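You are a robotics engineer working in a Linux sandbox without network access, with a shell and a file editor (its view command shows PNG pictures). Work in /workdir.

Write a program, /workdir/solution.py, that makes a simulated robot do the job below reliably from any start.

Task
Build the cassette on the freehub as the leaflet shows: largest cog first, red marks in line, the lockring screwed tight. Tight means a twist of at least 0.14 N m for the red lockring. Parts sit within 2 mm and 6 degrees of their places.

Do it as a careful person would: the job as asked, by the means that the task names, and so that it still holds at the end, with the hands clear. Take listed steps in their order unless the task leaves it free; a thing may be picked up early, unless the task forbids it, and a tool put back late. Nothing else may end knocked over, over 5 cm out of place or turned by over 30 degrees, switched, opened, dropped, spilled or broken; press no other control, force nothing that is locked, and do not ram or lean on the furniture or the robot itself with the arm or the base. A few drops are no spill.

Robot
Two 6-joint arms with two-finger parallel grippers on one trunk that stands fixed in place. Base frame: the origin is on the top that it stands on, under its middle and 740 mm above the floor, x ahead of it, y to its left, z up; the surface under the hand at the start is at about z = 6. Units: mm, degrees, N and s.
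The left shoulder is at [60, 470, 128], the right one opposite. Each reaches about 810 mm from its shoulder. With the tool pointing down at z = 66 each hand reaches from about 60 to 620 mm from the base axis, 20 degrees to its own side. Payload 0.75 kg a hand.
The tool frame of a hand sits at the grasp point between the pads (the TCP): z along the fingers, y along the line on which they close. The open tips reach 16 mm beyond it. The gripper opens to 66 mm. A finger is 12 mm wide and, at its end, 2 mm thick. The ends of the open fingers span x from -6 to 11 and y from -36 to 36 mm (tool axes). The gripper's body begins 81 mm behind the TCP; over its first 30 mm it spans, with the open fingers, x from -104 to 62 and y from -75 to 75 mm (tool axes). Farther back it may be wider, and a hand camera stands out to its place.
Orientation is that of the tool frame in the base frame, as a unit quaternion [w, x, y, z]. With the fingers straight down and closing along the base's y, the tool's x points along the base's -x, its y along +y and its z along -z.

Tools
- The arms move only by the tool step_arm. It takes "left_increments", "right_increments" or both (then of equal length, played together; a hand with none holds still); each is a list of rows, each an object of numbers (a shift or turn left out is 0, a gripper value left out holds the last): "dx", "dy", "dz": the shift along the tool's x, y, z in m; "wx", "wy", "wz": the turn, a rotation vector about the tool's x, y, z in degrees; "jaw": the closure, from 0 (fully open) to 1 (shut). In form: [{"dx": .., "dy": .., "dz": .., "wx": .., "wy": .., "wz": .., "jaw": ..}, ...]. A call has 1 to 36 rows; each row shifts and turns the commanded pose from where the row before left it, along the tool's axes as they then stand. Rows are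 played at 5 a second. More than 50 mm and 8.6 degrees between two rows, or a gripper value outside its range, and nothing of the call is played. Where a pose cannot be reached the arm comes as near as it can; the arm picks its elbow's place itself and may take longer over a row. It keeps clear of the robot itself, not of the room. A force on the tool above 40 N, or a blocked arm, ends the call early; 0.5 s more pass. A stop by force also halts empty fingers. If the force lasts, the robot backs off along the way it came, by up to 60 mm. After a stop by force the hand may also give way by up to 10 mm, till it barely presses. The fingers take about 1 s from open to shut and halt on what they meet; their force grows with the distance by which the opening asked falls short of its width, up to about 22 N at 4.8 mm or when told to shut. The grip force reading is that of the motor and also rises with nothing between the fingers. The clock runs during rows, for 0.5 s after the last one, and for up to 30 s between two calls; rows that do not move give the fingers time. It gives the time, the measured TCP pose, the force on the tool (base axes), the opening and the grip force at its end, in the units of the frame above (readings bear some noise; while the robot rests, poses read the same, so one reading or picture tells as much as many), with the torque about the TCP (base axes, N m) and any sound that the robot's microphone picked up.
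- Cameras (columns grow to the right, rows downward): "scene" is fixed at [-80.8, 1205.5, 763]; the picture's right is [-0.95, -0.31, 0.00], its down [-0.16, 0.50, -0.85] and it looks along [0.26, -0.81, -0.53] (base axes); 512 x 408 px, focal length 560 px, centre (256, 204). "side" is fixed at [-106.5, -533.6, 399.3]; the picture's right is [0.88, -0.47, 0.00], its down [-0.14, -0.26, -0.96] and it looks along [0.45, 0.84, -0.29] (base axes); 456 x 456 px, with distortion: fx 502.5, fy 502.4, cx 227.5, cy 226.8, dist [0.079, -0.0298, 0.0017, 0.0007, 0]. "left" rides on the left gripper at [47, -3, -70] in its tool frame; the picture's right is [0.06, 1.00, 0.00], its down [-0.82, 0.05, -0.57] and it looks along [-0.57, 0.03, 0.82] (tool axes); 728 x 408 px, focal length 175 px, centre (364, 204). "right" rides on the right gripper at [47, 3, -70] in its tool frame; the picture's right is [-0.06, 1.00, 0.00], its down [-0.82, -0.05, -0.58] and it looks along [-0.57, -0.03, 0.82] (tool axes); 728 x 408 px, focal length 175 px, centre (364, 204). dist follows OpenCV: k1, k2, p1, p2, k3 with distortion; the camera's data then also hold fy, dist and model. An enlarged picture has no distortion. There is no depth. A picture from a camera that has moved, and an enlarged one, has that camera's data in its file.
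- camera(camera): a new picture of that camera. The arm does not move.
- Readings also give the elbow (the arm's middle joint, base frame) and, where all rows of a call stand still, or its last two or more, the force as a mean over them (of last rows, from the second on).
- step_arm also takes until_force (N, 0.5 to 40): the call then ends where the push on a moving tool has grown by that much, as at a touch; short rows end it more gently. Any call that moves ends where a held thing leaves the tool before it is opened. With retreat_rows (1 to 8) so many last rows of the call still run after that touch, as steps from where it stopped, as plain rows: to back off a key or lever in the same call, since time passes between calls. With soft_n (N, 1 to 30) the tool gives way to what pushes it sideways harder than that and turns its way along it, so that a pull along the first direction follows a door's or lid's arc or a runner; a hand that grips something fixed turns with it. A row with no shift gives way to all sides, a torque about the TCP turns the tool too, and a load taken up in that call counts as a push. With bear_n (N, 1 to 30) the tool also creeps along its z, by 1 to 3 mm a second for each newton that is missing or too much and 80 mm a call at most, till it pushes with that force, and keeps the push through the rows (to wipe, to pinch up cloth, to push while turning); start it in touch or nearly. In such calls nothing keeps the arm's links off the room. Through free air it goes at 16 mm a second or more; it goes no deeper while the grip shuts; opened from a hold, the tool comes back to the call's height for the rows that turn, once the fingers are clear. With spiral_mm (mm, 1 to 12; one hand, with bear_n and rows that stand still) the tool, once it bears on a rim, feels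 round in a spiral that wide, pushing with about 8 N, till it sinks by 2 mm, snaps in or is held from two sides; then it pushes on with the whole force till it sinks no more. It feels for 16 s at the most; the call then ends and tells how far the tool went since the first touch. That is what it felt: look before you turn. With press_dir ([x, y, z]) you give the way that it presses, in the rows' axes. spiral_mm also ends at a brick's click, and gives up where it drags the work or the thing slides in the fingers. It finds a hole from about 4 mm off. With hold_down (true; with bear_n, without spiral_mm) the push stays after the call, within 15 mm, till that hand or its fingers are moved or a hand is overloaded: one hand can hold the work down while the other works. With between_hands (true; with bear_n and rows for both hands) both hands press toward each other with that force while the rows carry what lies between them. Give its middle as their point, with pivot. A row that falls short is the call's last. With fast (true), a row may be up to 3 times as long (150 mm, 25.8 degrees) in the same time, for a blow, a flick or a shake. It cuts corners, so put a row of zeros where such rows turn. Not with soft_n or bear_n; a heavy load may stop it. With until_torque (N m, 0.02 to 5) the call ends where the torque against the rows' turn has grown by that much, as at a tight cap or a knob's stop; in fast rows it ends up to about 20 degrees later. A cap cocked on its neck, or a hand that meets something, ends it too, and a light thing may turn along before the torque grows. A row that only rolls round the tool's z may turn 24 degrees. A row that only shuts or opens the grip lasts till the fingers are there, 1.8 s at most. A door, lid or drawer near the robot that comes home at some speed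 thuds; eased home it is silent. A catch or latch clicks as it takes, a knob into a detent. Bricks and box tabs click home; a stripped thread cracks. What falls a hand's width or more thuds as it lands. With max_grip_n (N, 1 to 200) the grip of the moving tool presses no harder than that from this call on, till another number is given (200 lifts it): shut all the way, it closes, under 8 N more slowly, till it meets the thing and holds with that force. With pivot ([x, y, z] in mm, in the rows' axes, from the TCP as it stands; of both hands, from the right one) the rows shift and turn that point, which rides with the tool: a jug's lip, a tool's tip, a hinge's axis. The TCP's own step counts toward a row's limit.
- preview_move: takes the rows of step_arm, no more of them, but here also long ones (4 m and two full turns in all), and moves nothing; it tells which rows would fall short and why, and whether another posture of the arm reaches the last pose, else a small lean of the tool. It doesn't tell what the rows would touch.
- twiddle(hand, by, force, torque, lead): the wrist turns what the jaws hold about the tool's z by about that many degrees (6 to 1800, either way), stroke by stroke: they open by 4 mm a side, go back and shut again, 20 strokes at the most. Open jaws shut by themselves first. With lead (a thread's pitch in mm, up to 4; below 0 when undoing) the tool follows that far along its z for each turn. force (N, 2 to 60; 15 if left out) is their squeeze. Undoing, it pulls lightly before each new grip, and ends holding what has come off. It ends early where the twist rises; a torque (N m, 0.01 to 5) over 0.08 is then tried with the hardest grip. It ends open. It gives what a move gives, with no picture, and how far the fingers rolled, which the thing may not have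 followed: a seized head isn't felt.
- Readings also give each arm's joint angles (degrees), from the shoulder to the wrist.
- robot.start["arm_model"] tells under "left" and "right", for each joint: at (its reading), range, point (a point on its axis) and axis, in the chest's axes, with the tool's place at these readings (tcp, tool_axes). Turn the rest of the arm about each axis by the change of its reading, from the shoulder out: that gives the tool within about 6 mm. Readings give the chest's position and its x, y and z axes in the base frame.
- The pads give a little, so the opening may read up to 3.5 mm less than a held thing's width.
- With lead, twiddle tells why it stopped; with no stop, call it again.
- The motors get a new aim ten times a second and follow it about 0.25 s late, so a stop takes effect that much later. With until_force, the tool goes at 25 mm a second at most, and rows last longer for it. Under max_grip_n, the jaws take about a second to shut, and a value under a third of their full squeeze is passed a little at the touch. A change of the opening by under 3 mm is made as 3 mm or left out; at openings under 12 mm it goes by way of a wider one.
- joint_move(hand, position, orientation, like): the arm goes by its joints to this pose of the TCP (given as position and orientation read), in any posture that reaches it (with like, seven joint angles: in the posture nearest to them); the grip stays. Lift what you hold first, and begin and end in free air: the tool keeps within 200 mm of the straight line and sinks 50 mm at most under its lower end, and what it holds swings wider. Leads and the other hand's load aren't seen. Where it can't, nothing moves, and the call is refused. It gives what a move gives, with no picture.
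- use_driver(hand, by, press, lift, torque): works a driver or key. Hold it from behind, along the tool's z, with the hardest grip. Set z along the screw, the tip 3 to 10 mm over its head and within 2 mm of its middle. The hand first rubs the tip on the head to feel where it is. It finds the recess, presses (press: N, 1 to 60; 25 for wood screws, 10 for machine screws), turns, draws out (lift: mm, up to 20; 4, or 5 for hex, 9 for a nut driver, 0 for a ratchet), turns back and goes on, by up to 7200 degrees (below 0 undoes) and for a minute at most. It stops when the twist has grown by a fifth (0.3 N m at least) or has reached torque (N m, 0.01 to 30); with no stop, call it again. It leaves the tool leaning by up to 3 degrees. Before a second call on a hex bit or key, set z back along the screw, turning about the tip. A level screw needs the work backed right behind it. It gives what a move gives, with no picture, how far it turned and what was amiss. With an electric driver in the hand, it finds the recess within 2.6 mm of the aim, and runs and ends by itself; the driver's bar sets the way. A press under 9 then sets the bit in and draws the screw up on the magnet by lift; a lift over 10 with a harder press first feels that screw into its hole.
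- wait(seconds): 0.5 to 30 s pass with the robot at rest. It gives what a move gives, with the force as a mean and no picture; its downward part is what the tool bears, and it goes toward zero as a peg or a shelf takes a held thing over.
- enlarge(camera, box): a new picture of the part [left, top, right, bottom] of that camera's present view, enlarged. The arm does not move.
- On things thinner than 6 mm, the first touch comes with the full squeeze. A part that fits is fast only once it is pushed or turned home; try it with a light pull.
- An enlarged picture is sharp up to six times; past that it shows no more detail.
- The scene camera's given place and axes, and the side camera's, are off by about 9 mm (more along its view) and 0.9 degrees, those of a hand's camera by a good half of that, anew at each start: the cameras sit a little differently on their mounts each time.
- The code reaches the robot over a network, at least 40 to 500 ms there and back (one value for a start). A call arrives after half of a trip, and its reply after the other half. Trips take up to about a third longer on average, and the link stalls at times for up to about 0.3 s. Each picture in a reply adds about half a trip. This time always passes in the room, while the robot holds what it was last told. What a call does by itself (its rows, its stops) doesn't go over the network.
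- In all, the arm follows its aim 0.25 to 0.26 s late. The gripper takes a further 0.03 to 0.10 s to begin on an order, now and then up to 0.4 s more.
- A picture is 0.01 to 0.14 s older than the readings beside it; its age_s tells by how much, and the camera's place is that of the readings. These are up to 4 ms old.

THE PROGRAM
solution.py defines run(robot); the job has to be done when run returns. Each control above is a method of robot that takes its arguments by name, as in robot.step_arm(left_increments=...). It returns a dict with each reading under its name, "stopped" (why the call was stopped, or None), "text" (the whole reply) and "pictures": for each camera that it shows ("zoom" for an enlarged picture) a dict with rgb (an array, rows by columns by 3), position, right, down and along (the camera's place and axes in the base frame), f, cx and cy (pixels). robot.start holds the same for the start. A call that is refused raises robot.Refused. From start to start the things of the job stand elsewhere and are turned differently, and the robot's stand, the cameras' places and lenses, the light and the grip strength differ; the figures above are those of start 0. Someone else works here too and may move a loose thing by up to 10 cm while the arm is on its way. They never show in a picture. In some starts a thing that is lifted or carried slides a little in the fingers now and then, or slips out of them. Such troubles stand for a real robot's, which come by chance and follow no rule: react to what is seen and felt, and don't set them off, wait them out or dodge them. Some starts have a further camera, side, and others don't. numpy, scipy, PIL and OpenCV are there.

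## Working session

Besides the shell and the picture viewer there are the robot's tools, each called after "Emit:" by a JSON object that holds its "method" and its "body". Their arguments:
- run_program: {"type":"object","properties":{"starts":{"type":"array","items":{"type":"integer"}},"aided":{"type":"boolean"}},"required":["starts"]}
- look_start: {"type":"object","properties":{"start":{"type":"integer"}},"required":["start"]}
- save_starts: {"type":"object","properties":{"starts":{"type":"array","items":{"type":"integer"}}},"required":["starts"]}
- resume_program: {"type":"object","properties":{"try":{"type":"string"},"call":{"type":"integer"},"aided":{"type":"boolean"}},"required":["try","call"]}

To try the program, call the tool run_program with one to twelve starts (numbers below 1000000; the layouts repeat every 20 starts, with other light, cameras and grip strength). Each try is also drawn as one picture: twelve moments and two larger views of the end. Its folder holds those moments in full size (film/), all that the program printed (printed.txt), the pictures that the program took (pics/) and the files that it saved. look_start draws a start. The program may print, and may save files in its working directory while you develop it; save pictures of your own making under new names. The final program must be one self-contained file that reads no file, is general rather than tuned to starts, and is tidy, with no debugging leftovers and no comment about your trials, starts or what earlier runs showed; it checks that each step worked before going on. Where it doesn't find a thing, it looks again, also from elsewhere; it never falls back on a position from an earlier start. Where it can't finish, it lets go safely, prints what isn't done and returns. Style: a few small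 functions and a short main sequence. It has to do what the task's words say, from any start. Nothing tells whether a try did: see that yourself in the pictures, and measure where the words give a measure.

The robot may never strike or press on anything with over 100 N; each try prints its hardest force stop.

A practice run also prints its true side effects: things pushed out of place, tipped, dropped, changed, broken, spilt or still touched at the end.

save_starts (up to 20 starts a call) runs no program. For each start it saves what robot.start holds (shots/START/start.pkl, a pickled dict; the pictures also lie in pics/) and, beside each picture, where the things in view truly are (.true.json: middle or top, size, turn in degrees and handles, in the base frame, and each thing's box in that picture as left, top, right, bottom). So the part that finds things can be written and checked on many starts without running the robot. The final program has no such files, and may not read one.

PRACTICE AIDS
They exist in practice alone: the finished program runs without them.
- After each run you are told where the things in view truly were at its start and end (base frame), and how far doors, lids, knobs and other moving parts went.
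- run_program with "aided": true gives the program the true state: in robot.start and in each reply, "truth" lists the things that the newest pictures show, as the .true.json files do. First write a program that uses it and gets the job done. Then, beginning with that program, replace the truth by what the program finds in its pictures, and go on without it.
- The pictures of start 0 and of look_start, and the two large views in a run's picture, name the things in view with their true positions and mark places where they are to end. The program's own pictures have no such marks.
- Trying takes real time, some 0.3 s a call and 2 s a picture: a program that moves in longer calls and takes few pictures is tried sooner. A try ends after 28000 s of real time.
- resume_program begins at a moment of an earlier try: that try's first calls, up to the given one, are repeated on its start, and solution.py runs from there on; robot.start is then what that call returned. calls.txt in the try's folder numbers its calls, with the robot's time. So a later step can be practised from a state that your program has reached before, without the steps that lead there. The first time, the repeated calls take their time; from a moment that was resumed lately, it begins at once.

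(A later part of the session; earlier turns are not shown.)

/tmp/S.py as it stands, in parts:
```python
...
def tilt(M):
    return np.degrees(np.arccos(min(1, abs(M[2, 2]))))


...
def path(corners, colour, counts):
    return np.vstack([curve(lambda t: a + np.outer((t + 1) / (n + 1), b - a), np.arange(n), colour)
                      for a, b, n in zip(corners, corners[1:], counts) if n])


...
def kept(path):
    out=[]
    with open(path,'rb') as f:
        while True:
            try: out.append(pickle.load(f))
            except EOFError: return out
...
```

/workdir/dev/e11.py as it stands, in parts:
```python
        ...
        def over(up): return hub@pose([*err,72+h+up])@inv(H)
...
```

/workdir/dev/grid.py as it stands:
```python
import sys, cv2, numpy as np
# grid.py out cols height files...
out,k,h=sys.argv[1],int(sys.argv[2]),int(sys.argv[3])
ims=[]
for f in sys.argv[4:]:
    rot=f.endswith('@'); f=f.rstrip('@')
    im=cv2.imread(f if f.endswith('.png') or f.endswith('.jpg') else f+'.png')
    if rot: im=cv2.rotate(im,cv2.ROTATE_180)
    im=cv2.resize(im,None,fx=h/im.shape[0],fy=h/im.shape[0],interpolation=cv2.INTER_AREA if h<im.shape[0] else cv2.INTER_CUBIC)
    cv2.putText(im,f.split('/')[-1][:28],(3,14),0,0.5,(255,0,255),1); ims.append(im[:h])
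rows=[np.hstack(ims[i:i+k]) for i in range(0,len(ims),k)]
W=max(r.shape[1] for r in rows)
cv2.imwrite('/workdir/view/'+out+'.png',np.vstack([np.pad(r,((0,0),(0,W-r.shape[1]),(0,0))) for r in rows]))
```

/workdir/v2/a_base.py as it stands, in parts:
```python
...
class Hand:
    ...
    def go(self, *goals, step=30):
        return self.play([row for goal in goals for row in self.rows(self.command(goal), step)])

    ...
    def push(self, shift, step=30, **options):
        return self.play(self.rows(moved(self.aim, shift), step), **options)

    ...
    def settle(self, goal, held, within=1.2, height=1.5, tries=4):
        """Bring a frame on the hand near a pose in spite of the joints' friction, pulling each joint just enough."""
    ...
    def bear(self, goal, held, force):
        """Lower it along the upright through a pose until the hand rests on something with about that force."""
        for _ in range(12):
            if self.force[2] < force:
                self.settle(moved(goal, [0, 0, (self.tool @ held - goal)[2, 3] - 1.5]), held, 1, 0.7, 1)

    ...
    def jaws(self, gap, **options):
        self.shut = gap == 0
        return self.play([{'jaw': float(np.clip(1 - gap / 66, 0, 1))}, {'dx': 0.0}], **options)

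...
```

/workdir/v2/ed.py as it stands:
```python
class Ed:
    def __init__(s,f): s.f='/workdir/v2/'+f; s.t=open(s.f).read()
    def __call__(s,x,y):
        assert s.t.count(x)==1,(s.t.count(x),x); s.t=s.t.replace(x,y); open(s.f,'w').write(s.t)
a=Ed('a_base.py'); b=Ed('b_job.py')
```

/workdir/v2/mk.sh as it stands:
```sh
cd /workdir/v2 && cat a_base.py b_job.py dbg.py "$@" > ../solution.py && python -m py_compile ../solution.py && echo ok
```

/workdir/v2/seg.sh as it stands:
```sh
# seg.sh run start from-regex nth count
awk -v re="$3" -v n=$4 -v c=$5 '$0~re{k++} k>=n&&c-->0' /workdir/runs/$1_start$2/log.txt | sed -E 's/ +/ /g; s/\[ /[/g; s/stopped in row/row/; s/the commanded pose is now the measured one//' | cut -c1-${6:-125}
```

Emit:
{"method": "resume_program", "body": {"try": "058_start77", "call": 1367}}

```text
start 77: the program ran to its end; ended at 2232 s after 245 calls; force stops 0; side effects: none; picture: runs/059_start77/film.png
truly, at the start (base frame, mm): gold base shim middle [295.0, 30.0, 21.0], turned -90.0 degrees; nineteen-tooth cog middle [245.0, 355.0, 21.0], turned -98.0 degrees; black cog spacer middle [225.0, 100.0, 21.0], turned -90.0 degrees; eighteen-tooth cog middle [455.0, 145.0, 21.0], turned -91.0 degrees; black cog spacer middle [225.0, 30.0, 21.0], turned -90.0 degrees; seventeen-tooth cog middle [350.0, 465.0, 21.0], turned -84.0 degrees; black cog spacer middle [225.0, -40.0, 21.0], turned -90.0 degrees; sixteen-tooth cog middle [455.0, 355.0, 21.0], turned -94.0 degrees; black cog spacer middle [295.0, 100.0, 21.0], turned -90.0 degrees; fifteen-tooth cog middle [455.0, 45.0, 21.0], turned -87.0 degrees; black cog spacer middle [295.0, -40.0, 21.0], turned -90.0 degrees; fourteen-tooth cog middle [455.0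, 465.0, 21.0], turned -97.0 degrees; black cog spacer middle [365.0, 100.0, 21.0], turned -90.0 degrees; thirteen-tooth cog middle [245.0, 465.0, 21.0], turned -90.0 degrees; black cog spacer middle [365.0, 30.0, 21.0], turned -90.0 degrees; twelve-tooth cog middle [350.0, 355.0, 21.0], turned -83.0 degrees
truly, at the end (base frame, mm): gold base shim middle [310.0, 215.0, 35.0], turned -95.0 degrees; nineteen-tooth cog middle [310.0, 215.0, 37.0], turned -90.0 degrees; black cog spacer middle [310.0, 215.0, 39.0], turned -94.0 degrees; eighteen-tooth cog middle [310.0, 215.0, 41.0], turned -90.0 degrees; black cog spacer middle [310.0, 215.0, 43.0], turned -95.0 degrees; seventeen-tooth cog middle [310.0, 215.0, 45.0], turned -90.0 degrees; black cog spacer middle [310.0, 214.0, 47.0], turned -94.0 degrees; sixteen-tooth cog middle [310.0, 215.0, 49.0], turned -90.0 degrees; black cog spacer middle [310.0, 215.0, 51.0], turned -94.0 degrees; fifteen-tooth cog middle [310.0, 215.0, 53.0], turned -90.0 degrees; black cog spacer middle [310.0, 215.0, 55.0], turned -77.0 degrees; fourteen-tooth cog middle [310.0, 215.0, 57.0], turned -90.0 degrees; black cog spacer middle [311.0, 215.0, 59.0], turned -93.0 degrees; thirteen-tooth cog middle [310.0, 215.0, 61.0], turned -90.0 degrees; black cog spacer middle [310.0, 215.0, 63.0], turned -97.0 degrees; twelve-tooth cog middle [310.0, 215.0, 65.0], turned -90.0 degrees
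False [306.72 215.39  82.74  -0.42 -10.19  -1.5 ]
True True [308.05 215.67  77.52   0.16  -0.04  -0.95]
True True [307.99 215.75  77.66   0.16  -0.01  -0.94]
True True [307.87 215.72  77.53   0.21  -0.02  -0.95]
True True [308.16 215.43  77.42   0.09  -0.14  -0.94]
```

```bash
cd /workdir; sed -E 's/ +/ /g; s/(\.[0-9]{2})[0-9]+/\1/g' runs/059_start77/log.txt | grep -v -E "held|STOP" | cut -c1-175; grep -h "LOCK" runs/05[12]_start*/log.txt runs/04[57]_start*/log.txt | awk '{gsub(/\[/," "); if ($4<5.6 && $8>0.5) printf "%s ", $4}'
```

```text
 hub [306.39 214.73 72.44 -0. 0. -0.94] 0.38 
 LOCK [ 0.33 0.66 10.31 -0.34 -10.19 -0.57] 1.05 #1
lockring 0 1886.7 7 
 near [307.39 215.5 82.12 -1.06 -10.34 -1.6 ] 1.05 grip [ 0. -0. 0. 0.29 10.19 0.03] 
 near [307.08 215.57 82.62 -1.07 -9.96 -1.61] 1.1 grip [-0. -0. -0. 0.29 10.19 0.07] #2
 down 7.5 [ 0.83 -0.26 0.45] [-0.5 -0.2 -7.7] 
 lifted [ -0.23 0.19 8.08 0.21 -10.41 0.22] 1.03 37.5 #3
 hub [307.3 212.96 74.44 -0.63 -0.65 -0.83] 0.42 miss [ 0.61 1.29 4.21 0.17 -3.71 -0.03] 30 
 hub [307.02 212.63 75.47 -0.96 -1.02 -0.71] 0.33 miss [ 0.3 0.49 1.99 0.33 0.47 -0.09] 33 #5
 hub [307.14 212.71 75.62 -0.87 -1.24 -0.55] 0.36 miss [ 0.18 -0.21 -0.44 -0.8 -0.65 0.06] 65 
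 RELEASE lockring [ 0.18 -0.21 -0.44 -0.8 -0.65 0.06] up -2 tool [-1.51 12.77 -0.58] 2 
 hub [306.39 214.73 72.44 -0. 0. -0.94] 0.38 
 LOCK [ 1.85 0.8 6.48 0.16 -0.72 0.01] 0.92 #6
 stroke [307.42 215.55 79.88 0.41 -0.11 -0.92] 0.98 37.2 False 275 [-0.03 -0.04 0.05 -0.04 0.04 0.07 0.09] [-0.3 -3.1 8.9] [] #7
 stroke [307.2 215.74 78.69 0.8 -0.08 -0.92] 1.02 37.2 False 276 [ 0.04 -0.05 -0.02 -0.06 -0.04 0. 0.03] [ 2.9 -5.4 7.5] [] #8
 stroke [306.89 215.75 78. 0.62 -0.09 -0.92] 1.01 46.0 True 5 [-0.05 -0.02 -0.06 -0.04 0. 0.03 -0.07] [ 3.6 -2.7 3. ] ['stopped in row 4 (left hand): the torque grew by the am
 stroke [307.3 215.38 78.2 -0.17 -0.06 -0.92] 0.95 42.0 True 15 [-0.02 -0.06 -0.04 0. 0.03 -0.07 -0.11] [ 3.1 -3.1 3.6] ['stopped in row 7 (left hand): the torque grew by the 
 hub [306.39 214.73 72.44 -0. 0. -0.94] 0.41 
 LOCK [ 1.65 0.96 5.09 0.16 -0.04 -0.01] 0.94 #11
 stroke [307.2 215.47 77.81 0.36 -0.05 -0.95] 0.92 42.0 True 17 [-0.17] [ 5.6 -3.6 4.3] ['stopped in row 8 (left hand): the torque grew by the amount asked; the commanded pose
 stroke [307.1 215.4 77.8 0.44 -0.07 -0.95] 0.99 42.0 True 6 [-0.17 -0.13] [ 4.2 -3.7 4.8] ['stopped in row 4 (left hand): the torque grew by the amount asked; the commanded p
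 hub [306.39 214.73 72.44 -0. 0. -0.94] 0.4 
 LOCK [ 1.59 1.04 5.23 0.16 -0. -0.01] 0.96 #14
 stroke [307.01 215.53 77.71 0.4 0.14 -0.94] 0.89 42.0 True 11 [-0.15] [ 5.1 -3.9 5. ] ['stopped in row 6 (left hand): the torque grew by the amount asked; the commanded pose 
 stroke [307.11 215.48 78.24 0.08 0.01 -0.94] 0.93 37.2 True 10 [-0.15 -0.06] [ 5.4 -4.5 3. ] ['stopped in row 6 (left hand): the torque grew by the amount asked; the commande
 hub [306.39 214.73 72.44 -0. 0. -0.94] 0.41 
 LOCK [ 1.47 1.01 5.09 0.21 -0.02 -0.02] 0.92 #17
 stroke [307.1 215.53 78.28 0.19 0.12 -0.95] 0.94 37.0 True 10 [-0.14] [ 4.7 -3.2 3.8] ['stopped in row 6 (left hand): the torque grew by the amount asked; the commanded pose 
 stroke [307.35 215.55 78.29 0.19 -0.04 -0.95] 0.98 37.2 True 11 [-0.14 -0.04] [ 4.6 -3.4 2.9] ['stopped in row 6 (left hand): the torque grew by the amount asked; the command
 hub [306.39 214.73 72.44 -0. 0. -0.94] 0.41 
 LOCK [ 1.76 0.72 4.99 0.09 -0.14 -0.01] 0.99 #20
4.34 3.88 3.7 3.51 3.68 3.34 3.16 2.67 3.24 3.89 3.44 3.51 3.73 3.55 3.6 3.14 3.88 4.05 3.75 4.57 2.97 3.42 3.35 3.52 4.03 3.72 3.38 3.43 3.53 3.2 3.36 3.52 2.96 
```

```bash
cd /workdir; cat > /tmp/t.py <<'E'
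import sys; sys.path.insert(0,'/tmp')
import S, numpy as np, glob
np.set_printoptions(precision=1, suppress=True, linewidth=200)
tr=S.kept(glob.glob(f'runs/059_start77/trace.pkl')[0])
i=[k for k,r in enumerate(tr) if r[8]=='roll'][1]
for r in tr[i:i+78]:
    print(r[1], (r[2]@S.TIPS)[:3,3], (r[3]@S.TIPS)[:3,3], round(S.tilt(r[3]),1), round(r[4][-1]), r[5], r[6], r[8])
E
python /tmp/t.py;  python dev/grid.py g77 4 300 runs/059_start77/00[6-9]_*.jpg runs/059_start77/01[0-3]_*.jpg
```

```text
2011.8 [309.9 210.4  91.1] [307.3 213.1  85.9] 4.4 140 [-1.   0.   1.4] 53.5 roll
2012.9 [305.2 212.8  84.7] [304.6 215.2  77.1] 4.4 140 [ 8.2 -7.   0.1] 53.5 settle
2013.9 [307.2 211.1  88.5] [304.6 215.2  77.3] 4.5 140 [ 2.2 -0.7 -6. ] 53.5 settle
2014.8 [308.4 209.2  91.4] [304.7 212.8  79. ] 3.9 140 [ 4.5 -2.9 -4.4] 53.5 settle
2015.8 [310.4 209.2  93.1] [305.8 212.1  80.4] 3.8 140 [ 1.  -0.9 -6.9] 53.5 settle
2016.8 [310.8 209.4  93.9] [307.1 212.9  81.8] 4.2 140 [ 2.4 -2.2 -6.5] 53.5 settle
2017.9 [304.8 213.2  72.5] [304.6 214.4  70.7] 4.3 140 [0.7 0.4 4.6] 53.5 settle
2018.8 [308.4 212.   81.3] [304.9 215.4  71.5] 4.2 140 [-3.1  2.3 -6.3] 53.5 settle
2019.8 [309.1 209.4  84.2] [305.9 213.9  72.9] 4.1 140 [ 0.   0.8 -5.6] 53.5 settle
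2020.8 [309.8 208.5  86. ] [306.3 213.3  73.7] 4.0 140 [ 0.4 -0.8 -6.5] 53.5 settle
2021.7 [310.  207.8  87.4] [307.  211.4  75.4] 4.1 140 [ 4.2 -4.5 -3.6] 53.5 settle
2022.7 [310.  211.4  84.1] [308.  212.3  75.6] 3.9 140 [ 3.8 -5.1 -2.4] 53.5 settle
2024.4 [310.  211.4  84.1] [306.9 212.5  75.5] 4.0 140 [-1.7  0.1  1. ] 37.5 jaws
2025.3 [306.3 214.6  70.9] [307.5 212.1  74.1] 3.9 140 [ 5.6 -4.9 15.3] 37.5 settle
2027.9 [304.5 214.8  71. ] [306.1 212.   74. ] 3.9 116 [-0.7 -1.3  9.5] 37.2 roll
2029.7 [302.  216.6  71.1] [304.6 213.3  74. ] 3.9 74 [ 1.6 -2.2  7.4] 37.2 roll
2031.5 [301.3 219.7  71. ] [304.3 215.1  73.5] 3.9 32 [-1.4 -1.2  5.8] 37.2 roll
2033.2 [302.9 222.4  70.8] [305.2 216.9  73.3] 3.9 -10 [ 4.9 -6.   8.6] 37.2 roll
2035.0 [305.9 223.4  70.6] [307.  217.5  72.9] 4.0 -52 [ 4.5 -6.1  5.9] 37.2 roll
2036.8 [308.8 222.1  70.5] [308.9 216.8  72.7] 4.1 -93 [ 1.7 -3.6  6.8] 37.2 roll
2038.5 [310.  219.2  70.5] [309.4 214.8  72.6] 4.2 -136 [-0.3 -3.1  8.9] 37.2 roll
2039.9 [310.  219.2  70.5] [310.2 218.2  71. ] 4.1 -136 [ 2.  -2.3  7.6] 54.2 jaws
2043.3 [306.3 214.6  70.9] [304.7 214.9  68.8] 4.3 140 [-2.7  1.3  1.2] 54.2 roll
2044.4 [308.5 212.4  80.1] [304.8 215.   68.8] 4.4 140 [ 3.7 -3.7 -4.6] 54.2 settle
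2045.3 [309.3 210.3  84. ] [305.7 215.3  71.2] 4.1 140 [ 0.3  0.3 -7.1] 54.2 settle
2046.3 [309.7 208.2  86.2] [306.3 213.2  74.7] 4.1 140 [ 3.6 -1.6 -4.2] 54.2 settle
2047.9 [309.7 208.2  86.2] [306.8 213.2  75. ] 4.1 140 [ 5.3 -3.7 -0.1] 37.8 jaws
2048.8 [304.7 213.9  70.4] [306.8 213.4  74. ] 4.1 140 [ 3.5 -3.  11.5] 37.5 settle
2051.4 [302.9 214.   70.5] [306.4 213.6  73.5] 3.9 116 [-1.6  1.6  8.6] 37.5 roll
2053.2 [300.3 215.9  70.6] [306.1 214.4  73. ] 3.8 74 [ 8.4 -6.3 10.3] 37.5 roll
2054.9 [299.7 219.   70.5] [306.1 215.3  72.9] 3.9 32 [ 5.2 -4.1  1.2] 37.2 roll
2056.7 [301.3 221.7  70.3] [306.1 216.1  72.6] 4.3 -10 [ 7. -8.  3.] 37.2 roll
2058.5 [304.3 222.6  70.1] [307.  216.5  72.1] 4.3 -52 [ 1.5 -4.1  2.2] 37.2 roll
2060.2 [307.2 221.3  70. ] [307.9 216.   71.9] 4.3 -94 [ 3.1 -6.7  7.1] 37.2 roll
2062.0 [308.4 218.4  70. ] [308.4 214.7  72. ] 4.3 -136 [ 2.9 -5.4  7.5] 37.2 roll
2063.4 [308.4 218.4  70. ] [307.6 218.4  69.7] 4.3 -136 [-0.4 -0.6  3.8] 54.5 jaws
2066.8 [304.7 213.9  70.4] [303.9 213.8  68.9] 4.2 140 [-0.5 -1.1  3.6] 54.2 roll
2067.8 [307.9 212.1  79.5] [304.6 215.3  68.9] 4.3 140 [ 1.2 -2.7 -5. ] 54.2 settle
2068.8 [309.2 210.5  82.8] [304.9 215.2  70.5] 4.3 140 [-0.8  0.2 -6.9] 54.2 settle
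2069.8 [311.2 207.8  85. ] [306.5 213.   72.4] 4.1 140 [ 2.7 -2.1 -6.3] 54.2 settle
2070.8 [310.7 207.8  85.9] [306.3 212.5  73.1] 4.0 140 [ 2.5 -2.1 -5.8] 54.2 settle
2071.7 [310.6 208.3  84.5] [306.9 211.2  74.7] 4.0 140 [ 0.6  0.4 -4.4] 54.2 settle
2072.7 [304.9 214.6  76.5] [302.4 215.5  69.6] 4.3 140 [ 7.7 -7.3  0.6] 54.5 settle
2074.0 [304.9 214.6  76.5] [305.5 217.8  69.6] 4.1 140 [ 4.7 -2.  -0.3] 46.0 jaws
2075.0 [302.9 217.9  65.2] [305.7 217.8  69.1] 4.1 140 [-1.1  0.9 13. ] 46.0 settle
2076.4 [301.1 218.   65.3] [306.3 217.9  68.5] 4.2 135 [ 3.6 -2.7  3. ] 46.0 roll
2077.9 [306.1 212.7  90.2] [304.3 214.5  83.5] 4.5 137 [-2.5  2.7 -0.5] 0.0 go
2079.7 [304.3 214.5  83.5] [304.3 214.2  83.5] 4.6 137 [-4.2  3.6  0.2] 54.2 jaws
2080.7 [304.6 214.5  83.5] [304.6 214.2  83.4] 4.5 140 [ 1.5 -1.   2.2] 54.2 roll
2081.8 [305.5 212.9  83.5] [306.7 212.9  79.7] 4.0 140 [ 9.8 -9.  -0.7] 54.2 settle
2082.9 [305.6 210.9  79.8] [305.2 213.5  79.9] 4.2 140 [-3.9  3.4 -0.5] 54.2 settle
2083.9 [307.  210.4  80.1] [305.4 213.1  80. ] 4.1 140 [-6.8  6.  -1.1] 54.2 settle
2084.9 [307.5 209.6  80.4] [306.7 212.   79.8] 4.1 140 [-6.8  7.2 -1.2] 54.2 settle
2085.8 [307.4 209.4  87.3] [307.  211.3  80.4] 4.0 140 [ 4.7 -3.5 -3.9] 54.2 settle
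2086.8 [303.2 212.3  83.9] [305.7 212.   79.7] 4.0 140 [10.3 -8.1 -0.9] 54.2 settle
2087.9 [305.5 213.9  70.8] [306.2 212.5  72.7] 4.2 139 [ 0.9 -0.5  4.3] 54.2 settle
2088.9 [307.  212.7  72.8] [306.1 213.   72.5] 4.1 140 [-3.3  2.5  0.7] 54.2 settle
2089.8 [307.4 212.   74.9] [305.9 213.3  73.4] 4.2 140 [-6.6  7.2 -2.4] 54.2 settle
2090.8 [308.1 211.1  74.9] [306.5 212.3  73.4] 3.9 140 [-3.6  3.5  0.5] 54.2 settle
2096.8 [308.1 211.1  74.9] [305.1 210.9  73.6] 4.1 139 [-6.5  4.7 -0.2] 42.0 jaws
2097.7 [304.9 213.5  69. ] [305.2 210.8  72.7] 4.0 140 [ 2.3 -3.1  8.9] 42.0 settle
2101.2 [303.1 213.6  69.1] [304.3 214.5  72. ] 4.2 125 [ 3.1 -3.1  3.6] 42.0 roll
2102.7 [304.3 214.5  72. ] [302.4 213.9  72.9] 4.1 126 [-2.4  0.7  1.4] 60.0 jaws
2103.7 [304.3 214.5  92. ] [301.3 215.8  85.1] 4.7 126 [ 0.3 -0.8 -8.7] 60.0 push
2104.7 [304.3 214.5  99.8] [301.6 215.5  92.3] 4.7 126 [-0.3 -1.9 -7.6] 60.0 push
2106.0 [304.3 214.5  99.8] [302.4 215.3  93.8] 4.6 126 [ 2.8 -3.8 -4.5] 66.0 jaws
2107.6 [300.4 218.7  99.9] [298.9 220.   94.5] 4.5 45 [ 1.6 -1.7 -5.7] 66.0 roll
2109.0 [270.4 214.7 102.7] [272.6 213.2 103.2] 4.0 45 [ 5.7 -6.6  1.1] 66.0 go
2111.9 [304.7 215.1  89.8] [303.4 215.4  90.3] 3.9 41 [-7.3  7.  -1.5] 66.0 go
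2113.3 [304.7 215.1  89.8] [303.6 215.1  90.5] 4.0 41 [-5.7  4.7 -0.7] 54.0 jaws
2115.1 [309.7 210.6  89.7] [308.6 210.8  90.5] 4.0 140 [-5.3  5.1 -2.1] 54.0 roll
2116.2 [305.3 214.1  76.8] [306.8 212.4  81.6] 4.0 140 [ 1.2 -1.2  5. ] 54.0 settle
2117.1 [305.2 213.7  76. ] [307.  212.1  80.7] 4.0 140 [ 0.8 -1.2  5.1] 54.0 settle
2118.1 [304.6 213.8  75.7] [307.  212.2  80.3] 4.0 140 [0.2 1.9 2. ] 54.0 settle
2119.2 [304.7 213.5  69.1] [306.8 212.   73.1] 4.1 140 [ 0.8 -0.6  4.7] 54.0 settle
2125.2 [304.7 213.5  69.1] [305.  211.   72.3] 4.2 140 [ 0.1 -1.9  5.5] 42.0 jaws
2128.6 [302.8 213.6  69.2] [304.5 216.4  72.3] 4.4 122 [ 5.6 -3.6  4.3] 42.0 roll
2130.0 [304.5 216.4  72.3] [304.3 215.2  73. ] 4.5 123 [ 0.6 -0.5  2. ] 54.0 jaws
```

View /workdir/view/g77.png

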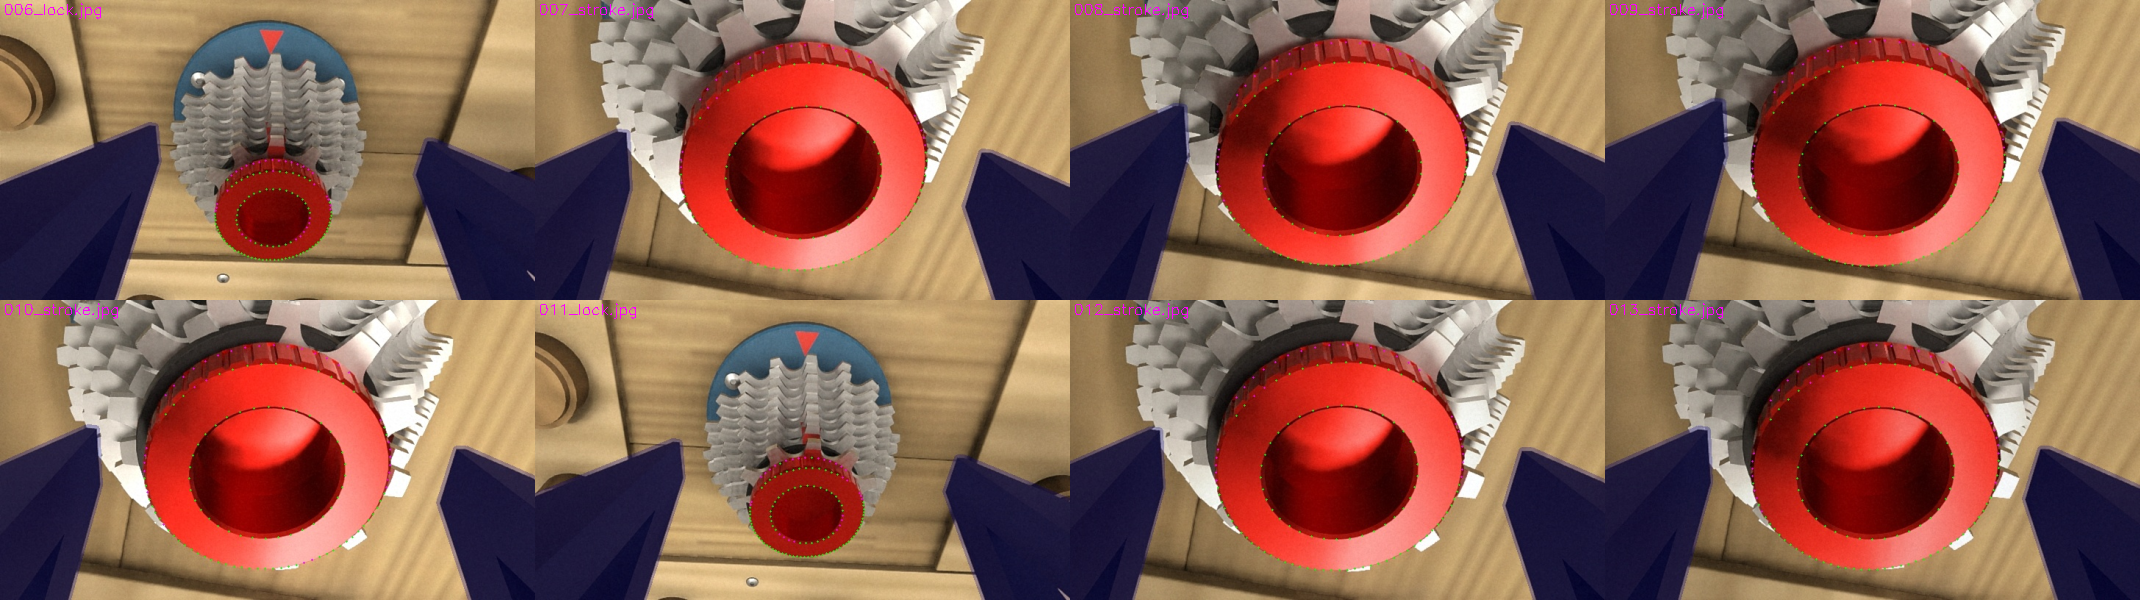

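```bash
cd /workdir; cat > /tmp/t.py <<'E'
import sys; sys.path.insert(0,'/tmp')
import S, numpy as np, glob
np.set_printoptions(precision=1, suppress=True, linewidth=200)
for f in sorted(glob.glob('runs/05[28]_start*/trace.pkl')):
    tr=[r for r in S.kept(f) if r[0]=='left']
    out=[]
    for k,r in enumerate(tr):
        if r[8]=='jaws' and 30<r[6]<47 and k+1<len(tr) and tr[k+1][8]=='roll':
            J=r[7]; lead=J@(S.PLAY+S.LOAD*abs(J[2]))[0]
            j=k+1
            while tr[j][8]=='roll': j+=1
            e=tr[j-1]
            out.append('%+.1f/%+.0f:%+.1f'%((r[2]-r[3])[2,3]-lead[2], np.mean([q[5][2] for q in tr[k+1:j]]), (e[3]-r[3])[2,3]))
    print(f[5:16], round(lead[2],1), ' '.join(out))
E
python /tmp/t.py
```

```text
052_start60 1.4 -0.9/-2:-0.3 -4.1/-0:-0.5 -5.5/+0:-0.6 -5.1/+0:+0.1 +1.6/+2:+0.0
052_start61 2.2 +2.3/-0:-0.5 +4.4/-1:+0.2 +3.0/-2:+0.1 -0.7/+1:-0.8 -3.2/+0:-0.1 -0.4/+0:-0.2
052_start62 1.3 -2.9/-0:+0.0 -1.6/-0:-0.5 -2.3/-1:+0.0 -4.0/-0:-0.4 -3.5/+1:+0.0
052_start63 2.2 -3.1/-0:-0.5 -4.6/+1:-0.7 -5.2/+0:-0.5 -3.9/+0:-0.5 +5.6/+0:-0.1
052_start64 1.4 -5.2/+1:-0.7 -4.1/+0:-0.3 -3.6/+0:-0.4 -2.7/-1:-0.3 -1.5/+1:+0.1
052_start65 1.5 +0.7/+0:-0.5 +2.8/-2:-0.6 +2.4/-3:+0.2 -3.7/+2:-0.9 +1.9/+4:+0.0
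052_start66 1.4 -0.7/-1:+2.3 -4.1/-0:-0.2 -4.1/+0:-0.2 -5.6/+2:-0.9 -4.6/+1:-1.0 +1.3/+0:+0.0
052_start67 1.4 -7.4/+2:-0.7 -6.1/+1:-0.5 -6.9/+2:-0.9 -6.9/+1:-0.8 -2.2/+1:+0.0
052_start68 0.8 -0.2/+0:-0.7 +4.3/-3:+0.8 +4.8/-3:+0.4 -3.5/+3:-1.0 +0.8/+0:+0.1
052_start69 1.3 -3.5/+1:-0.5 +0.5/-0:+0.4 -4.6/+1:-0.3 +0.8/-1:+0.3 -1.4/+1:+0.2
058_start70 1.4 +0.0/-1:-0.6 +4.7/-3:+0.5 -2.2/+2:-0.4 +3.2/-1:-0.2 -0.5/+0:-0.1
058_start71 1.4 
058_start72 1.4 -3.8/+1:-0.9 +1.0/+0:-0.5 +3.7/-3:+1.1 +4.0/-2:+0.1 -3.6/+2:+0.0
058_start73 0.7 -1.5/+1:-0.6 -1.5/+1:-1.0 -1.1/+0:-0.5 +3.1/-3:+0.7 +1.2/+3:-0.1
058_start74 1.5 +0.5/-1:+1.4 -3.2/+3:-1.0 -0.6/+1:-0.6 +0.3/-1:-0.6 +0.7/+3:+0.2
058_start75 1.3 -3.2/+2:-0.8 +5.3/-2:+0.4 +1.6/+0:+0.4 -0.3/-0:+0.3 +2.1/+4:+0.1
058_start76 1.4 -5.9/-0:+0.3 -7.2/+1:-0.7 -0.2/-3:+0.9 -7.2/+0:-0.3 -6.2/-0:+0.3 +1.2/+1:+0.0
058_start77 1.3 +10.2/-2:+3.8 +10.2/-3:+3.0 +5.2/+1:+1.1 +7.1/-0:+2.7 +7.3/-0:+1.4 +7.1/+0:+1.6
058_start78 1.4 +0.5/-3:+3.0 -5.7/+0:-0.8 -4.1/+1:+0.0 -4.1/-0:-0.1 -3.7/+0:+0.3 -2.3/+2:-0.1
058_start79 1.4 +5.7/-1:+2.6 +3.8/-3:+1.0 +1.0/-0:-0.8 +2.1/-0:-0.4 +2.7/-0:-0.3 -0.6/+2:+0.1
```

```bash
cd /workdir/v2; cat > /tmp/e.py <<'E'
import sys; sys.path.insert(0,'/workdir/v2')
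from ed import *
b('''    """Turn the wrist on, slowly at first, until the lockring resists; gives how far, and whether it did."""
    start = hand.joints[-1]
    for angle, step in [(24, 3)] + 6 * [(42, 9)]:
''','''    """Turn the wrist on, pressing lightly, until the lockring resists; gives how far, and whether it did."""
    start = hand.joints[-1]
    for angle, step in [(24, 3)] + 6 * [(42, 9)]:
        if not 1 < hand.force[2] < 7:
            hand.push([0, 0, np.clip((hand.force[2] - 4) / 1.5, -4, 4)])
''')
b('''        if not 30 < hand.gap < 45:
            hand.go(over(12) @ inv(grip))
        hand.jaws(54)
''','''        if not 30 < hand.gap < 56:
            hand.go(over(12) @ inv(grip))
        hand.jaws(54)
        hand.push([0, 0, 4])
''')
b('''            hand.settle(over(up), grip, 0.8, 0.6, 6)
        hand.jaws(0, max_grip_n=200)
        if hand.gap < 30:
            continue
        hand.bear(hand.tool, np.eye(4), 4.5)
''','''            hand.settle(over(up), grip, 0.8, 0.6, 11)
        hand.jaws(0, max_grip_n=200)
        if not 30 < hand.gap < 40:
            continue
''')
b('''    for _ in range(10):
        if not 30''','''    for _ in range(12):
        if not 30''')
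E
python /tmp/e.py; sh mk.sh x10.py
```

```text
ok
```

Emit:
{"method": "resume_program", "body": {"try": "058_start77", "call": 1367}}

```text
start 77: the program ran to its end; ended at 2127 s after 204 calls; force stops 0; side effects: none; picture: runs/060_start77/film.png
truly, at the start (base frame, mm): gold base shim middle [295.0, 30.0, 21.0], turned -90.0 degrees; nineteen-tooth cog middle [245.0, 355.0, 21.0], turned -98.0 degrees; black cog spacer middle [225.0, 100.0, 21.0], turned -90.0 degrees; eighteen-tooth cog middle [455.0, 145.0, 21.0], turned -91.0 degrees; black cog spacer middle [225.0, 30.0, 21.0], turned -90.0 degrees; seventeen-tooth cog middle [350.0, 465.0, 21.0], turned -84.0 degrees; black cog spacer middle [225.0, -40.0, 21.0], turned -90.0 degrees; sixteen-tooth cog middle [455.0, 355.0, 21.0], turned -94.0 degrees; black cog spacer middle [295.0, 100.0, 21.0], turned -90.0 degrees; fifteen-tooth cog middle [455.0, 45.0, 21.0], turned -87.0 degrees; black cog spacer middle [295.0, -40.0, 21.0], turned -90.0 degrees; fourteen-tooth cog middle [455.0, 465.0, 21.0], turned -97.0 degrees; black cog spacer middle [365.0, 100.0, 21.0], turned -90.0 degrees; thirteen-tooth cog middle [245.0, 465.0, 21.0], turned -90.0 degrees; black cog spacer middle [365.0, 30.0, 21.0], turned -90.0 degrees; twelve-tooth cog middle [350.0, 355.0, 21.0], turned -83.0 degrees
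truly, at the end (base frame, mm): nineteen-tooth cog middle [310.0, 215.0, 37.0], turned -90.0 degrees; eighteen-tooth cog middle [310.0, 215.0, 41.0], turned -90.0 degrees; seventeen-tooth cog middle [310.0, 215.0, 45.0], turned -90.0 degrees; sixteen-tooth cog middle [310.0, 215.0, 49.0], turned -90.0 degrees; fifteen-tooth cog middle [310.0, 215.0, 53.0], turned -90.0 degrees; fourteen-tooth cog middle [310.0, 215.0, 57.0], turned -90.0 degrees; thirteen-tooth cog middle [310.0, 215.0, 61.0], turned -90.0 degrees; black cog spacer middle [310.0, 215.0, 63.0], turned -97.0 degrees; twelve-tooth cog middle [310.0, 215.0, 66.0], turned -90.0 degrees; black cog spacer middle [310.0, 215.0, 68.0], turned -60.0 degrees; eleven-tooth cog middle [310.0, 215.0, 70.0], turned -90.0 degrees; red lockring middle [310.0, 215.0, 72.0], turned -145.0 degrees; black bearing cover middle [330.0, -217.0, 24.0], turned -90.0 degrees; rusty bearing middle [412.0, -317.0, 22.0], turned -90.0 degrees; red steerer sleeve middle [240.0, -220.0, 26.0], turned -90.0 degrees; new bearing middle [238.0, -437.0, 22.0], turned -90.0 degrees
False [306.7  215.47  82.75  -0.62 -10.32  -1.53]
True True [308.01 215.44  76.06   0.17  -0.23  -0.95]
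```

```bash
cd /workdir; sed -E 's/ +/ /g; s/(\.[0-9]{2})[0-9]+/\1/g' runs/060_start77/log.txt | grep -E "stroke|LOCK" | cut -c1-155; cat > /tmp/t.py <<'E'
import sys; sys.path.insert(0,'/tmp')
import S, numpy as np, glob
np.set_printoptions(precision=1, suppress=True, linewidth=200)
tr=S.kept(glob.glob(f'runs/060_start77/trace.pkl')[0])
i=[k for k,r in enumerate(tr) if r[8]=='roll'][1]
for r in tr[i:i+120]:
    print('%s %.1f/%.1f/%.0f'%(r[8][:1], (r[2]@S.TIPS)[2,3], (r[3]@S.TIPS)[2,3], r[5][2]) + (' gap %.0f\n'%r[6] if r[8]=='jaws' else ''), end=' ')
E
python /tmp/t.py
```

```text
 LOCK [ 0.3 0.74 10.31 -0.53 -10.32 -0.6 ] 1.02 #1
 LOCK [ 1.82 0.95 6.7 0.17 -0.6 0.01] 0.99 #6
 stroke [307.07 215.72 79.04 0.62 0.07 -0.92] 0.95 37.2 False 276 [ 0.05 -0.02 0.03 0.04 0.12 0.03 -0.01] [-3.3 -0.7 4.5] [] #7
 stroke [307.02 215.87 78.78 0.66 -0.12 -0.92] 0.98 37.2 False 276 [0.06 0.18 0.02 0.14 0.06 0.1 0.01] [ 0.7 -2.4 3.7] [] #8
 stroke [307.42 215.75 77.88 0.7 0.03 -0.92] 1.02 37.2 False 275 [ 0.07 0.12 0.08 -0. 0.03 0.05 0.11] [-1. 0.2 10.5] [] #9
 stroke [307.46 215.84 77.16 0.72 -0.02 -0.92] 1.02 37.2 False 276 [ 0.01 0.04 0.04 -0.01 0.05 0.11 0.06] [-8. 5. -0.7] [] #10
 stroke [307.19 215.54 76.74 0.39 -0.05 -0.92] 0.98 37.2 True 64 [ 0.04 -0.01 0.05 0.11 0.06 0. 0.29] [ 2.8 -2.3 7.8] [] #11
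 stroke [307.14 215.75 76.02 0.63 -0.08 -0.92] 1.02 37.8 True 7 [-0.01 0.05 0.11 0.06 0. 0.29 -0.12] [ 4.3 -4. 3.6] ['stopped in row 4 (left hand): the tor
 LOCK [ 1.61 0.73 3.62 0.17 -0.23 -0.01] 0.96 #13
r 95.3/89.5/-3 s 84.7/78.9/1 s 86.3/79.1/-4 s 88.6/79.8/-4 s 88.7/80.2/-5 s 88.7/81.4/-5 s 71.6/71.6/5 s 75.1/71.1/-0 s 82.5/72.7/-3 s 83.8/73.0/-5 s 85.0/73.2/-5 s 86.1/74.2/-6 j 86.1/75.1/-1 gap 38
 p 82.9/75.2/0 r 82.9/75.5/1 p 80.8/75.5/1 r 80.7/74.9/0 p 78.3/74.9/4 r 78.1/74.4/3 r 77.9/74.4/0 p 75.6/74.3/9 r 75.4/73.5/6 r 75.4/73.3/8 p 77.9/73.3/2 r 78.0/73.4/4 j 78.0/73.3/1 gap 54
 p 82.0/73.5/-5 r 82.4/75.0/-3 s 75.4/73.0/1 s 80.9/73.0/-3 s 81.5/73.1/-3 s 82.3/73.3/-1 s 82.6/74.3/-2 j 82.6/74.3/-0 gap 38
 p 79.8/74.3/3 r 79.8/74.6/1 r 79.8/74.5/0 p 77.2/74.5/1 r 77.1/74.2/1 p 74.9/74.2/2 r 74.6/74.1/1 r 74.5/73.4/3 r 74.4/72.9/3 r 74.6/72.8/4 j 74.6/72.7/1 gap 54
 p 78.6/72.9/-3 r 79.0/73.3/1 s 73.4/69.7/-1 s 76.8/71.7/-2 s 83.1/72.4/-5 s 84.1/73.4/-6 s 82.7/73.4/-3 j 82.7/73.5/0 gap 38
 p 80.1/73.5/2 r 80.1/73.5/1 p 78.0/73.5/3 r 78.0/73.5/1 p 75.8/73.4/6 r 75.6/73.0/1 p 73.5/73.0/7 r 73.3/72.8/6 r 73.1/72.2/6 r 73.1/72.0/7 r 73.2/72.1/10 j 73.2/70.8/3 gap 54
 p 77.2/70.7/-1 r 77.6/71.3/-3 s 74.2/71.5/-0 s 75.2/71.1/-1 s 77.5/73.7/-3 s 76.1/70.1/-0 s 79.4/70.1/-2 s 79.9/70.6/-3 s 80.4/70.7/-5 s 81.3/72.1/-5 j 81.3/72.3/-0 gap 38
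 p 78.3/72.2/1 r 78.4/72.3/0 p 75.7/72.2/5 r 75.7/72.0/2 r 75.5/71.8/1 r 75.3/71.7/0 p 72.8/71.6/5 r 72.6/71.3/9 p 76.0/71.3/0 r 76.0/71.2/1 r 76.1/71.0/-1 j 76.1/71.3/-1 gap 54
 p 80.1/73.0/-3 r 80.5/73.6/-2 s 75.8/69.9/-0 s 79.0/70.0/-2 s 80.7/70.1/-5 s 82.4/71.8/-7 s 77.9/70.3/-1 s 78.8/70.2/-5 s 79.5/70.7/-5 s 79.8/72.4/-2 j 79.8/72.4/0 gap 38
 p 77.3/72.4/2 r 77.4/72.5/-0 p 74.6/72.4/6 r 74.6/72.2/8 j 74.6/72.0/3 gap 54
 p 78.6/71.9/-3 r 78.6/71.8/-3 s 77.0/72.0/-0 s 72.3/69.5/0 s 74.7/69.5/-2 s 76.3/69.6/-1 s 77.7/70.0/-1 s 78.9/73.3/-3 s 72.0/69.3/3 s 74.5/69.1/-3 s 76.2/70.4/-2 s 76.8/71.2/-2 j 76.8/71.6/1 gap 38
 p 74.6/71.5/6 r 74.7/71.6/4 j 71.6/71.6/-0 gap 56
 
```

```bash
cd /workdir; for s in 74 79; do awk '$0~/^16-tooth cog 1/{on=1} on' runs/058_start$s/log.txt | sed -E 's/ +/ /g; s/(\.[0-9])[0-9]+/\1/g' | cut -c1-130 | head -24; done
```

```text
16-tooth cog 1 728.8 434 
 found [445.6 330.6 17.9 19.3 -5.8 -13.5] 1.0 #49
 near [447.8 331.5 19.0 19.6 -5.0 -13.5] 0.9 grip [ 21.3 -12.3 0. -0. -0. 60. ] 
 near [447.8 331.8 19.0 19.7 -5.1 -13.6] 0.9 grip [ 21.4 -12.2 0. -0. -0. 60.1] #50
 down 6.0 [-0.3 0.2 -0.2] [-0.8 0.9 -0.2] 
 lifted [ 0.2 25.0 5.7 0.2 0.4 -60.9] 0.8 16.1 #51
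 held [ 0.2 25.0 5.8 0.3 0.3 -60.9] 0.9 #52
 hub [311.0 217.8 69.2 -0.0 -0.1 -2.9] 0.7 miss [-0.7 -1.6 10.0 0.2 0.1 0.1] 455 
 held [ 0.2 25.0 5.7 0.1 0.3 -61.0] 0.8 
 hub [310.8 218.0 69.8 -0.0 -0.1 -2.9] 0.7 miss [ 0.3 -1.4 2.7 -0.2 -0.6 0.1] 460 #53
 held [ 0.3 25.0 5.8 0.2 0.2 -61.2] 0.8 
 hub [310.6 217.9 69.5 0.0 -0.2 -2.9] 0.7 miss [ 0.3 0.2 2.8 -0.2 -0.3 -0.3] 483 
 held [ 0.4 25.0 5.8 0.2 0.2 -61.3 ] 0.8 
 hub [310.9 218.0 69.6 0.0 -0.1 -2.9] 0.7 miss [-0.3 -0.1 2.8 0.2 -0.8 0.1] 500 
 held [ 0.4 25.0 5.7 0.0 0.2 -61.3] 0.9 
 hub [310.8 217.9 69.8 0.0 -0.2 -2.9] 0.7 miss [-0.0 0.0 2.8 -0.1 -0.4 0.1 ] 521 
 held [ 0.4 25.0 5.8 0. 0.2 -61.4] 0.8 
 hub [310.6 218.3 69.9 -0.0 -0.1 -2.9] 0.8 miss [ 3.4 0.4 0.7 0.0 -0.1 0.0] 563 
 held [ 0.5 25.0 5.8 0.0 0.2 -61.4] 0.8 
 hub [310.6 218.0 69.8 0.1 -0.1 -2.9] 0.8 miss [ 3.4 0.3 0.3 -0.1 0.4 -0.1 ] 605 
 held [ 0.5 25.0 5.7 -0.0 0.1 -61.3] 0.8 
 hub [310.7 218.2 69.9 0.0 -0.1 -2.9] 0.8 miss [ 3.4 0.4 0.4 0.1 0.6 -0.0] 647 
 RELEASE 16-tooth cog [ 3.4 0.4 0.4 0.1 0.6 -0.0] up 1.5 tool [ 0.3 -0.1 58.8] 7 
 hub [310.7 215.7 69.5 0. -0. -2.8] 0.6 
16-tooth cog 1 751.1 420 
 found [440.4 330.9 18.1 19.1 -6.3 -13.2] 1.0 #55
 near [441.0 330.9 18.3 19.1 -7.4 -13.0] 1.0 grip [ 21.3 -12.3 0. 0. -0. 60. ] 
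 near [441.2 330.7 18.2 18.9 -7.4 -13.1] 0.9 grip [ 21.2 -12.4 0. -0. -0. 59.6 ] #56
 down 6.0 [-0.8 -0.2 0.5] [ 4.2 -3.3 1.7] 
 lifted [ -0.2 25.0 6.8 0.3 0.0 -60.2] 0.8 16.1 #57
 held [ -0.3 24.9 6.8 0.4 -0.1 -60.4] 0.7 #58
 hub [310.2 215.9 70.9 -0.2 -0.0 2.5] 0.7 miss [ 1.3 3.1 7.2 0.1 -0.7 -0.2] 435 
 held [ -0.2 25. 6.8 0.4 0.0 -60.4] 0.8 
 hub [310.3 216. 71.1 -0.0 -0.0 2.5] 0.6 miss [ 0.0 -0.4 -0.8 -0.1 -0.2 0.0] 436 #59
 held [ 0. 25.0 6.7 0.4 0.0 -60.8] 0.8 
 hub [310.5 215.7 71.3 -0.0 -0.1 2.5] 0.6 miss [-0.0 0.5 3.8 -0.1 0.1 -0.4] 455 
 held [ 0.3 25.0 6.7 0.3 -0.1 -61.3] 0.8 
 hub [310.2 215.8 71.4 -0.0 0.0 2.5] 0.6 miss [ 2.7 -0.3 -0.1 -0.4 -0.5 -0.1] 497 
 held [ 0.5 25.0 6.6 0.2 -0.1 -61.4] 0.8 
 hub [310.1 216.0 71.2 0.0 0.0 2.5] 0.6 miss [ 2.9 -0.2 0.3 -0.5 0.0 -0.7 ] 539 
 held [ 0.5 25.0 6.6 0.1 -0.2 -61.4] 0.9 
 hub [310.2 215.7 71.5 -0.0 0.0 2.5] 0.6 miss [ 2.9 0.0 0.3 -0.5 0.0 -0.0] 581 
 held [ 0.6 25.0 6.6 0.0 -0.2 -61.4 ] 0.9 
 hub [310.2 215.7 71.5 0.0 -0.1 2.5] 0.6 miss [ 2.9 0.0 0.2 -0.4 -0.0 0.1] 623 
 held [ 0.5 25.0 6.6 0.0 -0.3 -61.3] 0.9 
 hub [310.2 215.7 71.3 -0.0 0.0 2.5] 0.6 miss [ 3.0 0.0 -4.4 -0.1 -0.5 -0.2 ] 665 
 RELEASE 16-tooth cog [ 3.0 0.0 -4.4 -0.1 -0.5 -0.2 ] up 6.4 tool [-0.0 0.6 64.1] 7 
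 hub [311.0 219.4 70.9 -0. 0. 2.5] 0.8 
```

```bash
cd /workdir; cat > /tmp/t.py <<'E'
import sys; sys.path.insert(0,'/tmp')
import S, numpy as np, glob
np.set_printoptions(precision=1, suppress=True, linewidth=200)
tr=[r for r in S.kept(glob.glob(f'runs/058_start74/trace.pkl')[0])]
for r in tr[518:575]:
    print(r[1], (r[2]@S.TIPS)[:3,3], (r[3]@S.TIPS)[:3,3], r[5], np.array(r[4])[[0,1,3,4,5]], r[8])
E
python /tmp/t.py | awk 'NR<22 || NR%4==0'
```

```text
890.8 [333.4 207.   70.7] [332.1 204.9  70.5] [-1.8  1.8 -0.2] [ 44.5   9.3 105.8  -1.6  64.9] ease
891.9 [334.  206.3  66.4] [332.3 204.6  70.4] [-5.8  5.6  7. ] [ 44.4   9.3 105.8  -1.5  64.8] settle
893.1 [334.6 207.4  64.6] [333.3 204.2  70.2] [-8.3  7.1  9.8] [ 44.5   9.5 105.6  -1.8  64.9] settle
894.1 [332.4 208.8  60.7] [335.4 205.5  66. ] [ 5.4 -5.2  8.9] [ 44.   10.1 105.5  -1.6  64.6] settle
895.0 [329.7 205.8  71.3] [335.4 205.5  66.2] [ 15.7 -12.1  -2.4] [ 44.1   9.9 105.8  -1.7  64.2] settle
896.0 [329.9 202.9  74.9] [335.4 205.6  68.3] [ 8.7 -4.9 -8.4] [ 44.1   9.8 105.6  -1.7  64.6] settle
897.0 [324.6 205.2  64.5] [335.4 205.7  68.4] [ 9.8 -4.2  0.8] [ 44.1   9.8 105.6  -1.7  64.6] settle
898.0 [323.1 203.8  64.5] [335.4 205.7  68.4] [ 7.7 -1.7  0.3] [ 44.1   9.8 105.6  -1.7  64.6] settle
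900.9 [323.5 204.1  64.4] [335.4 205.7  68.4] [ 8.4 -2.5  2.9] [ 44.1   9.8 105.6  -1.7  64.6] ease
903.9 [324.  204.3  64.8] [335.4 205.7  68.3] [10.6 -4.9  2.8] [ 44.1   9.8 105.6  -1.7  64.6] ease
906.9 [324.6 204.2  65.1] [335.4 205.6  68.3] [ 5.5 -1.   0. ] [ 44.1   9.8 105.6  -1.7  64.6] ease
909.9 [324.7 204.5  65. ] [335.3 205.7  68.3] [ 5.8 -1.8  1.7] [ 44.1   9.8 105.6  -1.7  64.6] ease
912.9 [324.8 204.7  65.2] [335.3 205.7  68.3] [ 7.6 -3.2 -1.1] [ 44.1   9.8 105.5  -1.7  64.7] ease
915.8 [325.2 204.7  64.9] [335.3 205.7  68.3] [ 8.3 -3.4  1.5] [ 44.1   9.8 105.5  -1.7  64.7] ease
918.9 [325.6 204.8  65. ] [335.3 205.7  68.3] [ 4.   0.5 -3.4] [ 44.1   9.9 105.5  -1.7  64.7] ease
921.9 [325.5 205.3  64.3] [335.3 205.7  68.3] [ 4.7 -1.5 -0.6] [ 44.1   9.9 105.5  -1.7  64.8] ease
924.8 [325.5 205.5  64.1] [335.3 205.7  68.3] [ 4.9 -0.7  0.6] [ 44.    9.9 105.4  -1.6  64.8] ease
927.8 [325.5 205.8  64.1] [335.3 205.7  68.3] [ 6.8 -2.9  2.7] [ 44.    9.9 105.4  -1.6  64.8] ease
930.8 [325.7 205.9  64.4] [335.3 205.7  68.3] [ 6.1 -2.6  0.4] [ 44.    9.9 105.4  -1.6  64.9] ease
933.8 [325.8 206.   64.4] [335.3 205.7  68.3] [ 8.9 -5.6  3.1] [ 44.    9.9 105.4  -1.6  64.8] ease
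936.7 [326.3 205.8  64.8] [335.3 205.7  68.3] [ 8.9 -4.5  1.9] [ 44.    9.9 105.4  -1.6  64.8] ease
945.8 [327.2 205.8  64.8] [335.4 205.7  68.3] [ 4.3 -2.2 -0.5] [ 44.    9.9 105.4  -1.6  64.9] ease
957.7 [327.7 206.   64.6] [335.3 205.7  68.3] [ 4.2 -0.7 -0.7] [ 44.   10.  105.3  -1.5  65. ] ease
969.6 [328.  206.4  64.7] [335.3 205.7  68.1] [ 7.1 -4.1  2.1] [ 44.   10.  105.3  -1.5  65. ] ease
981.6 [327.6 207.   64.8] [335.3 205.6  68.1] [ 8.2 -4.6  1.4] [ 44.   10.1 105.2  -1.5  65.1] ease
993.5 [328.6 206.6  65. ] [335.3 205.6  68.1] [ 9.5 -6.8  1.7] [ 44.   10.1 105.3  -1.5  65.1] ease
1003.6 [329.  203.4  71.8] [335.2 205.5  67.8] [14.2 -9.4 -1.9] [ 44.    9.9 105.6  -1.4  64.6] settle
1007.5 [321.5 202.8  63.9] [335.3 205.6  67.9] [ 8.1 -0.8 -1.8] [ 44.    9.8 105.7  -1.5  64.5] settle
1015.4 [321.8 203.7  63. ] [335.2 205.5  67.9] [6.5 0.1 1. ] [ 44.    9.9 105.5  -1.4  64.7] ease
1027.3 [323.4 204.6  63.5] [335.1 205.5  67.9] [ 7.8 -2.4 -0.2] [ 43.9  10.  105.4  -1.4  64.8] ease
```

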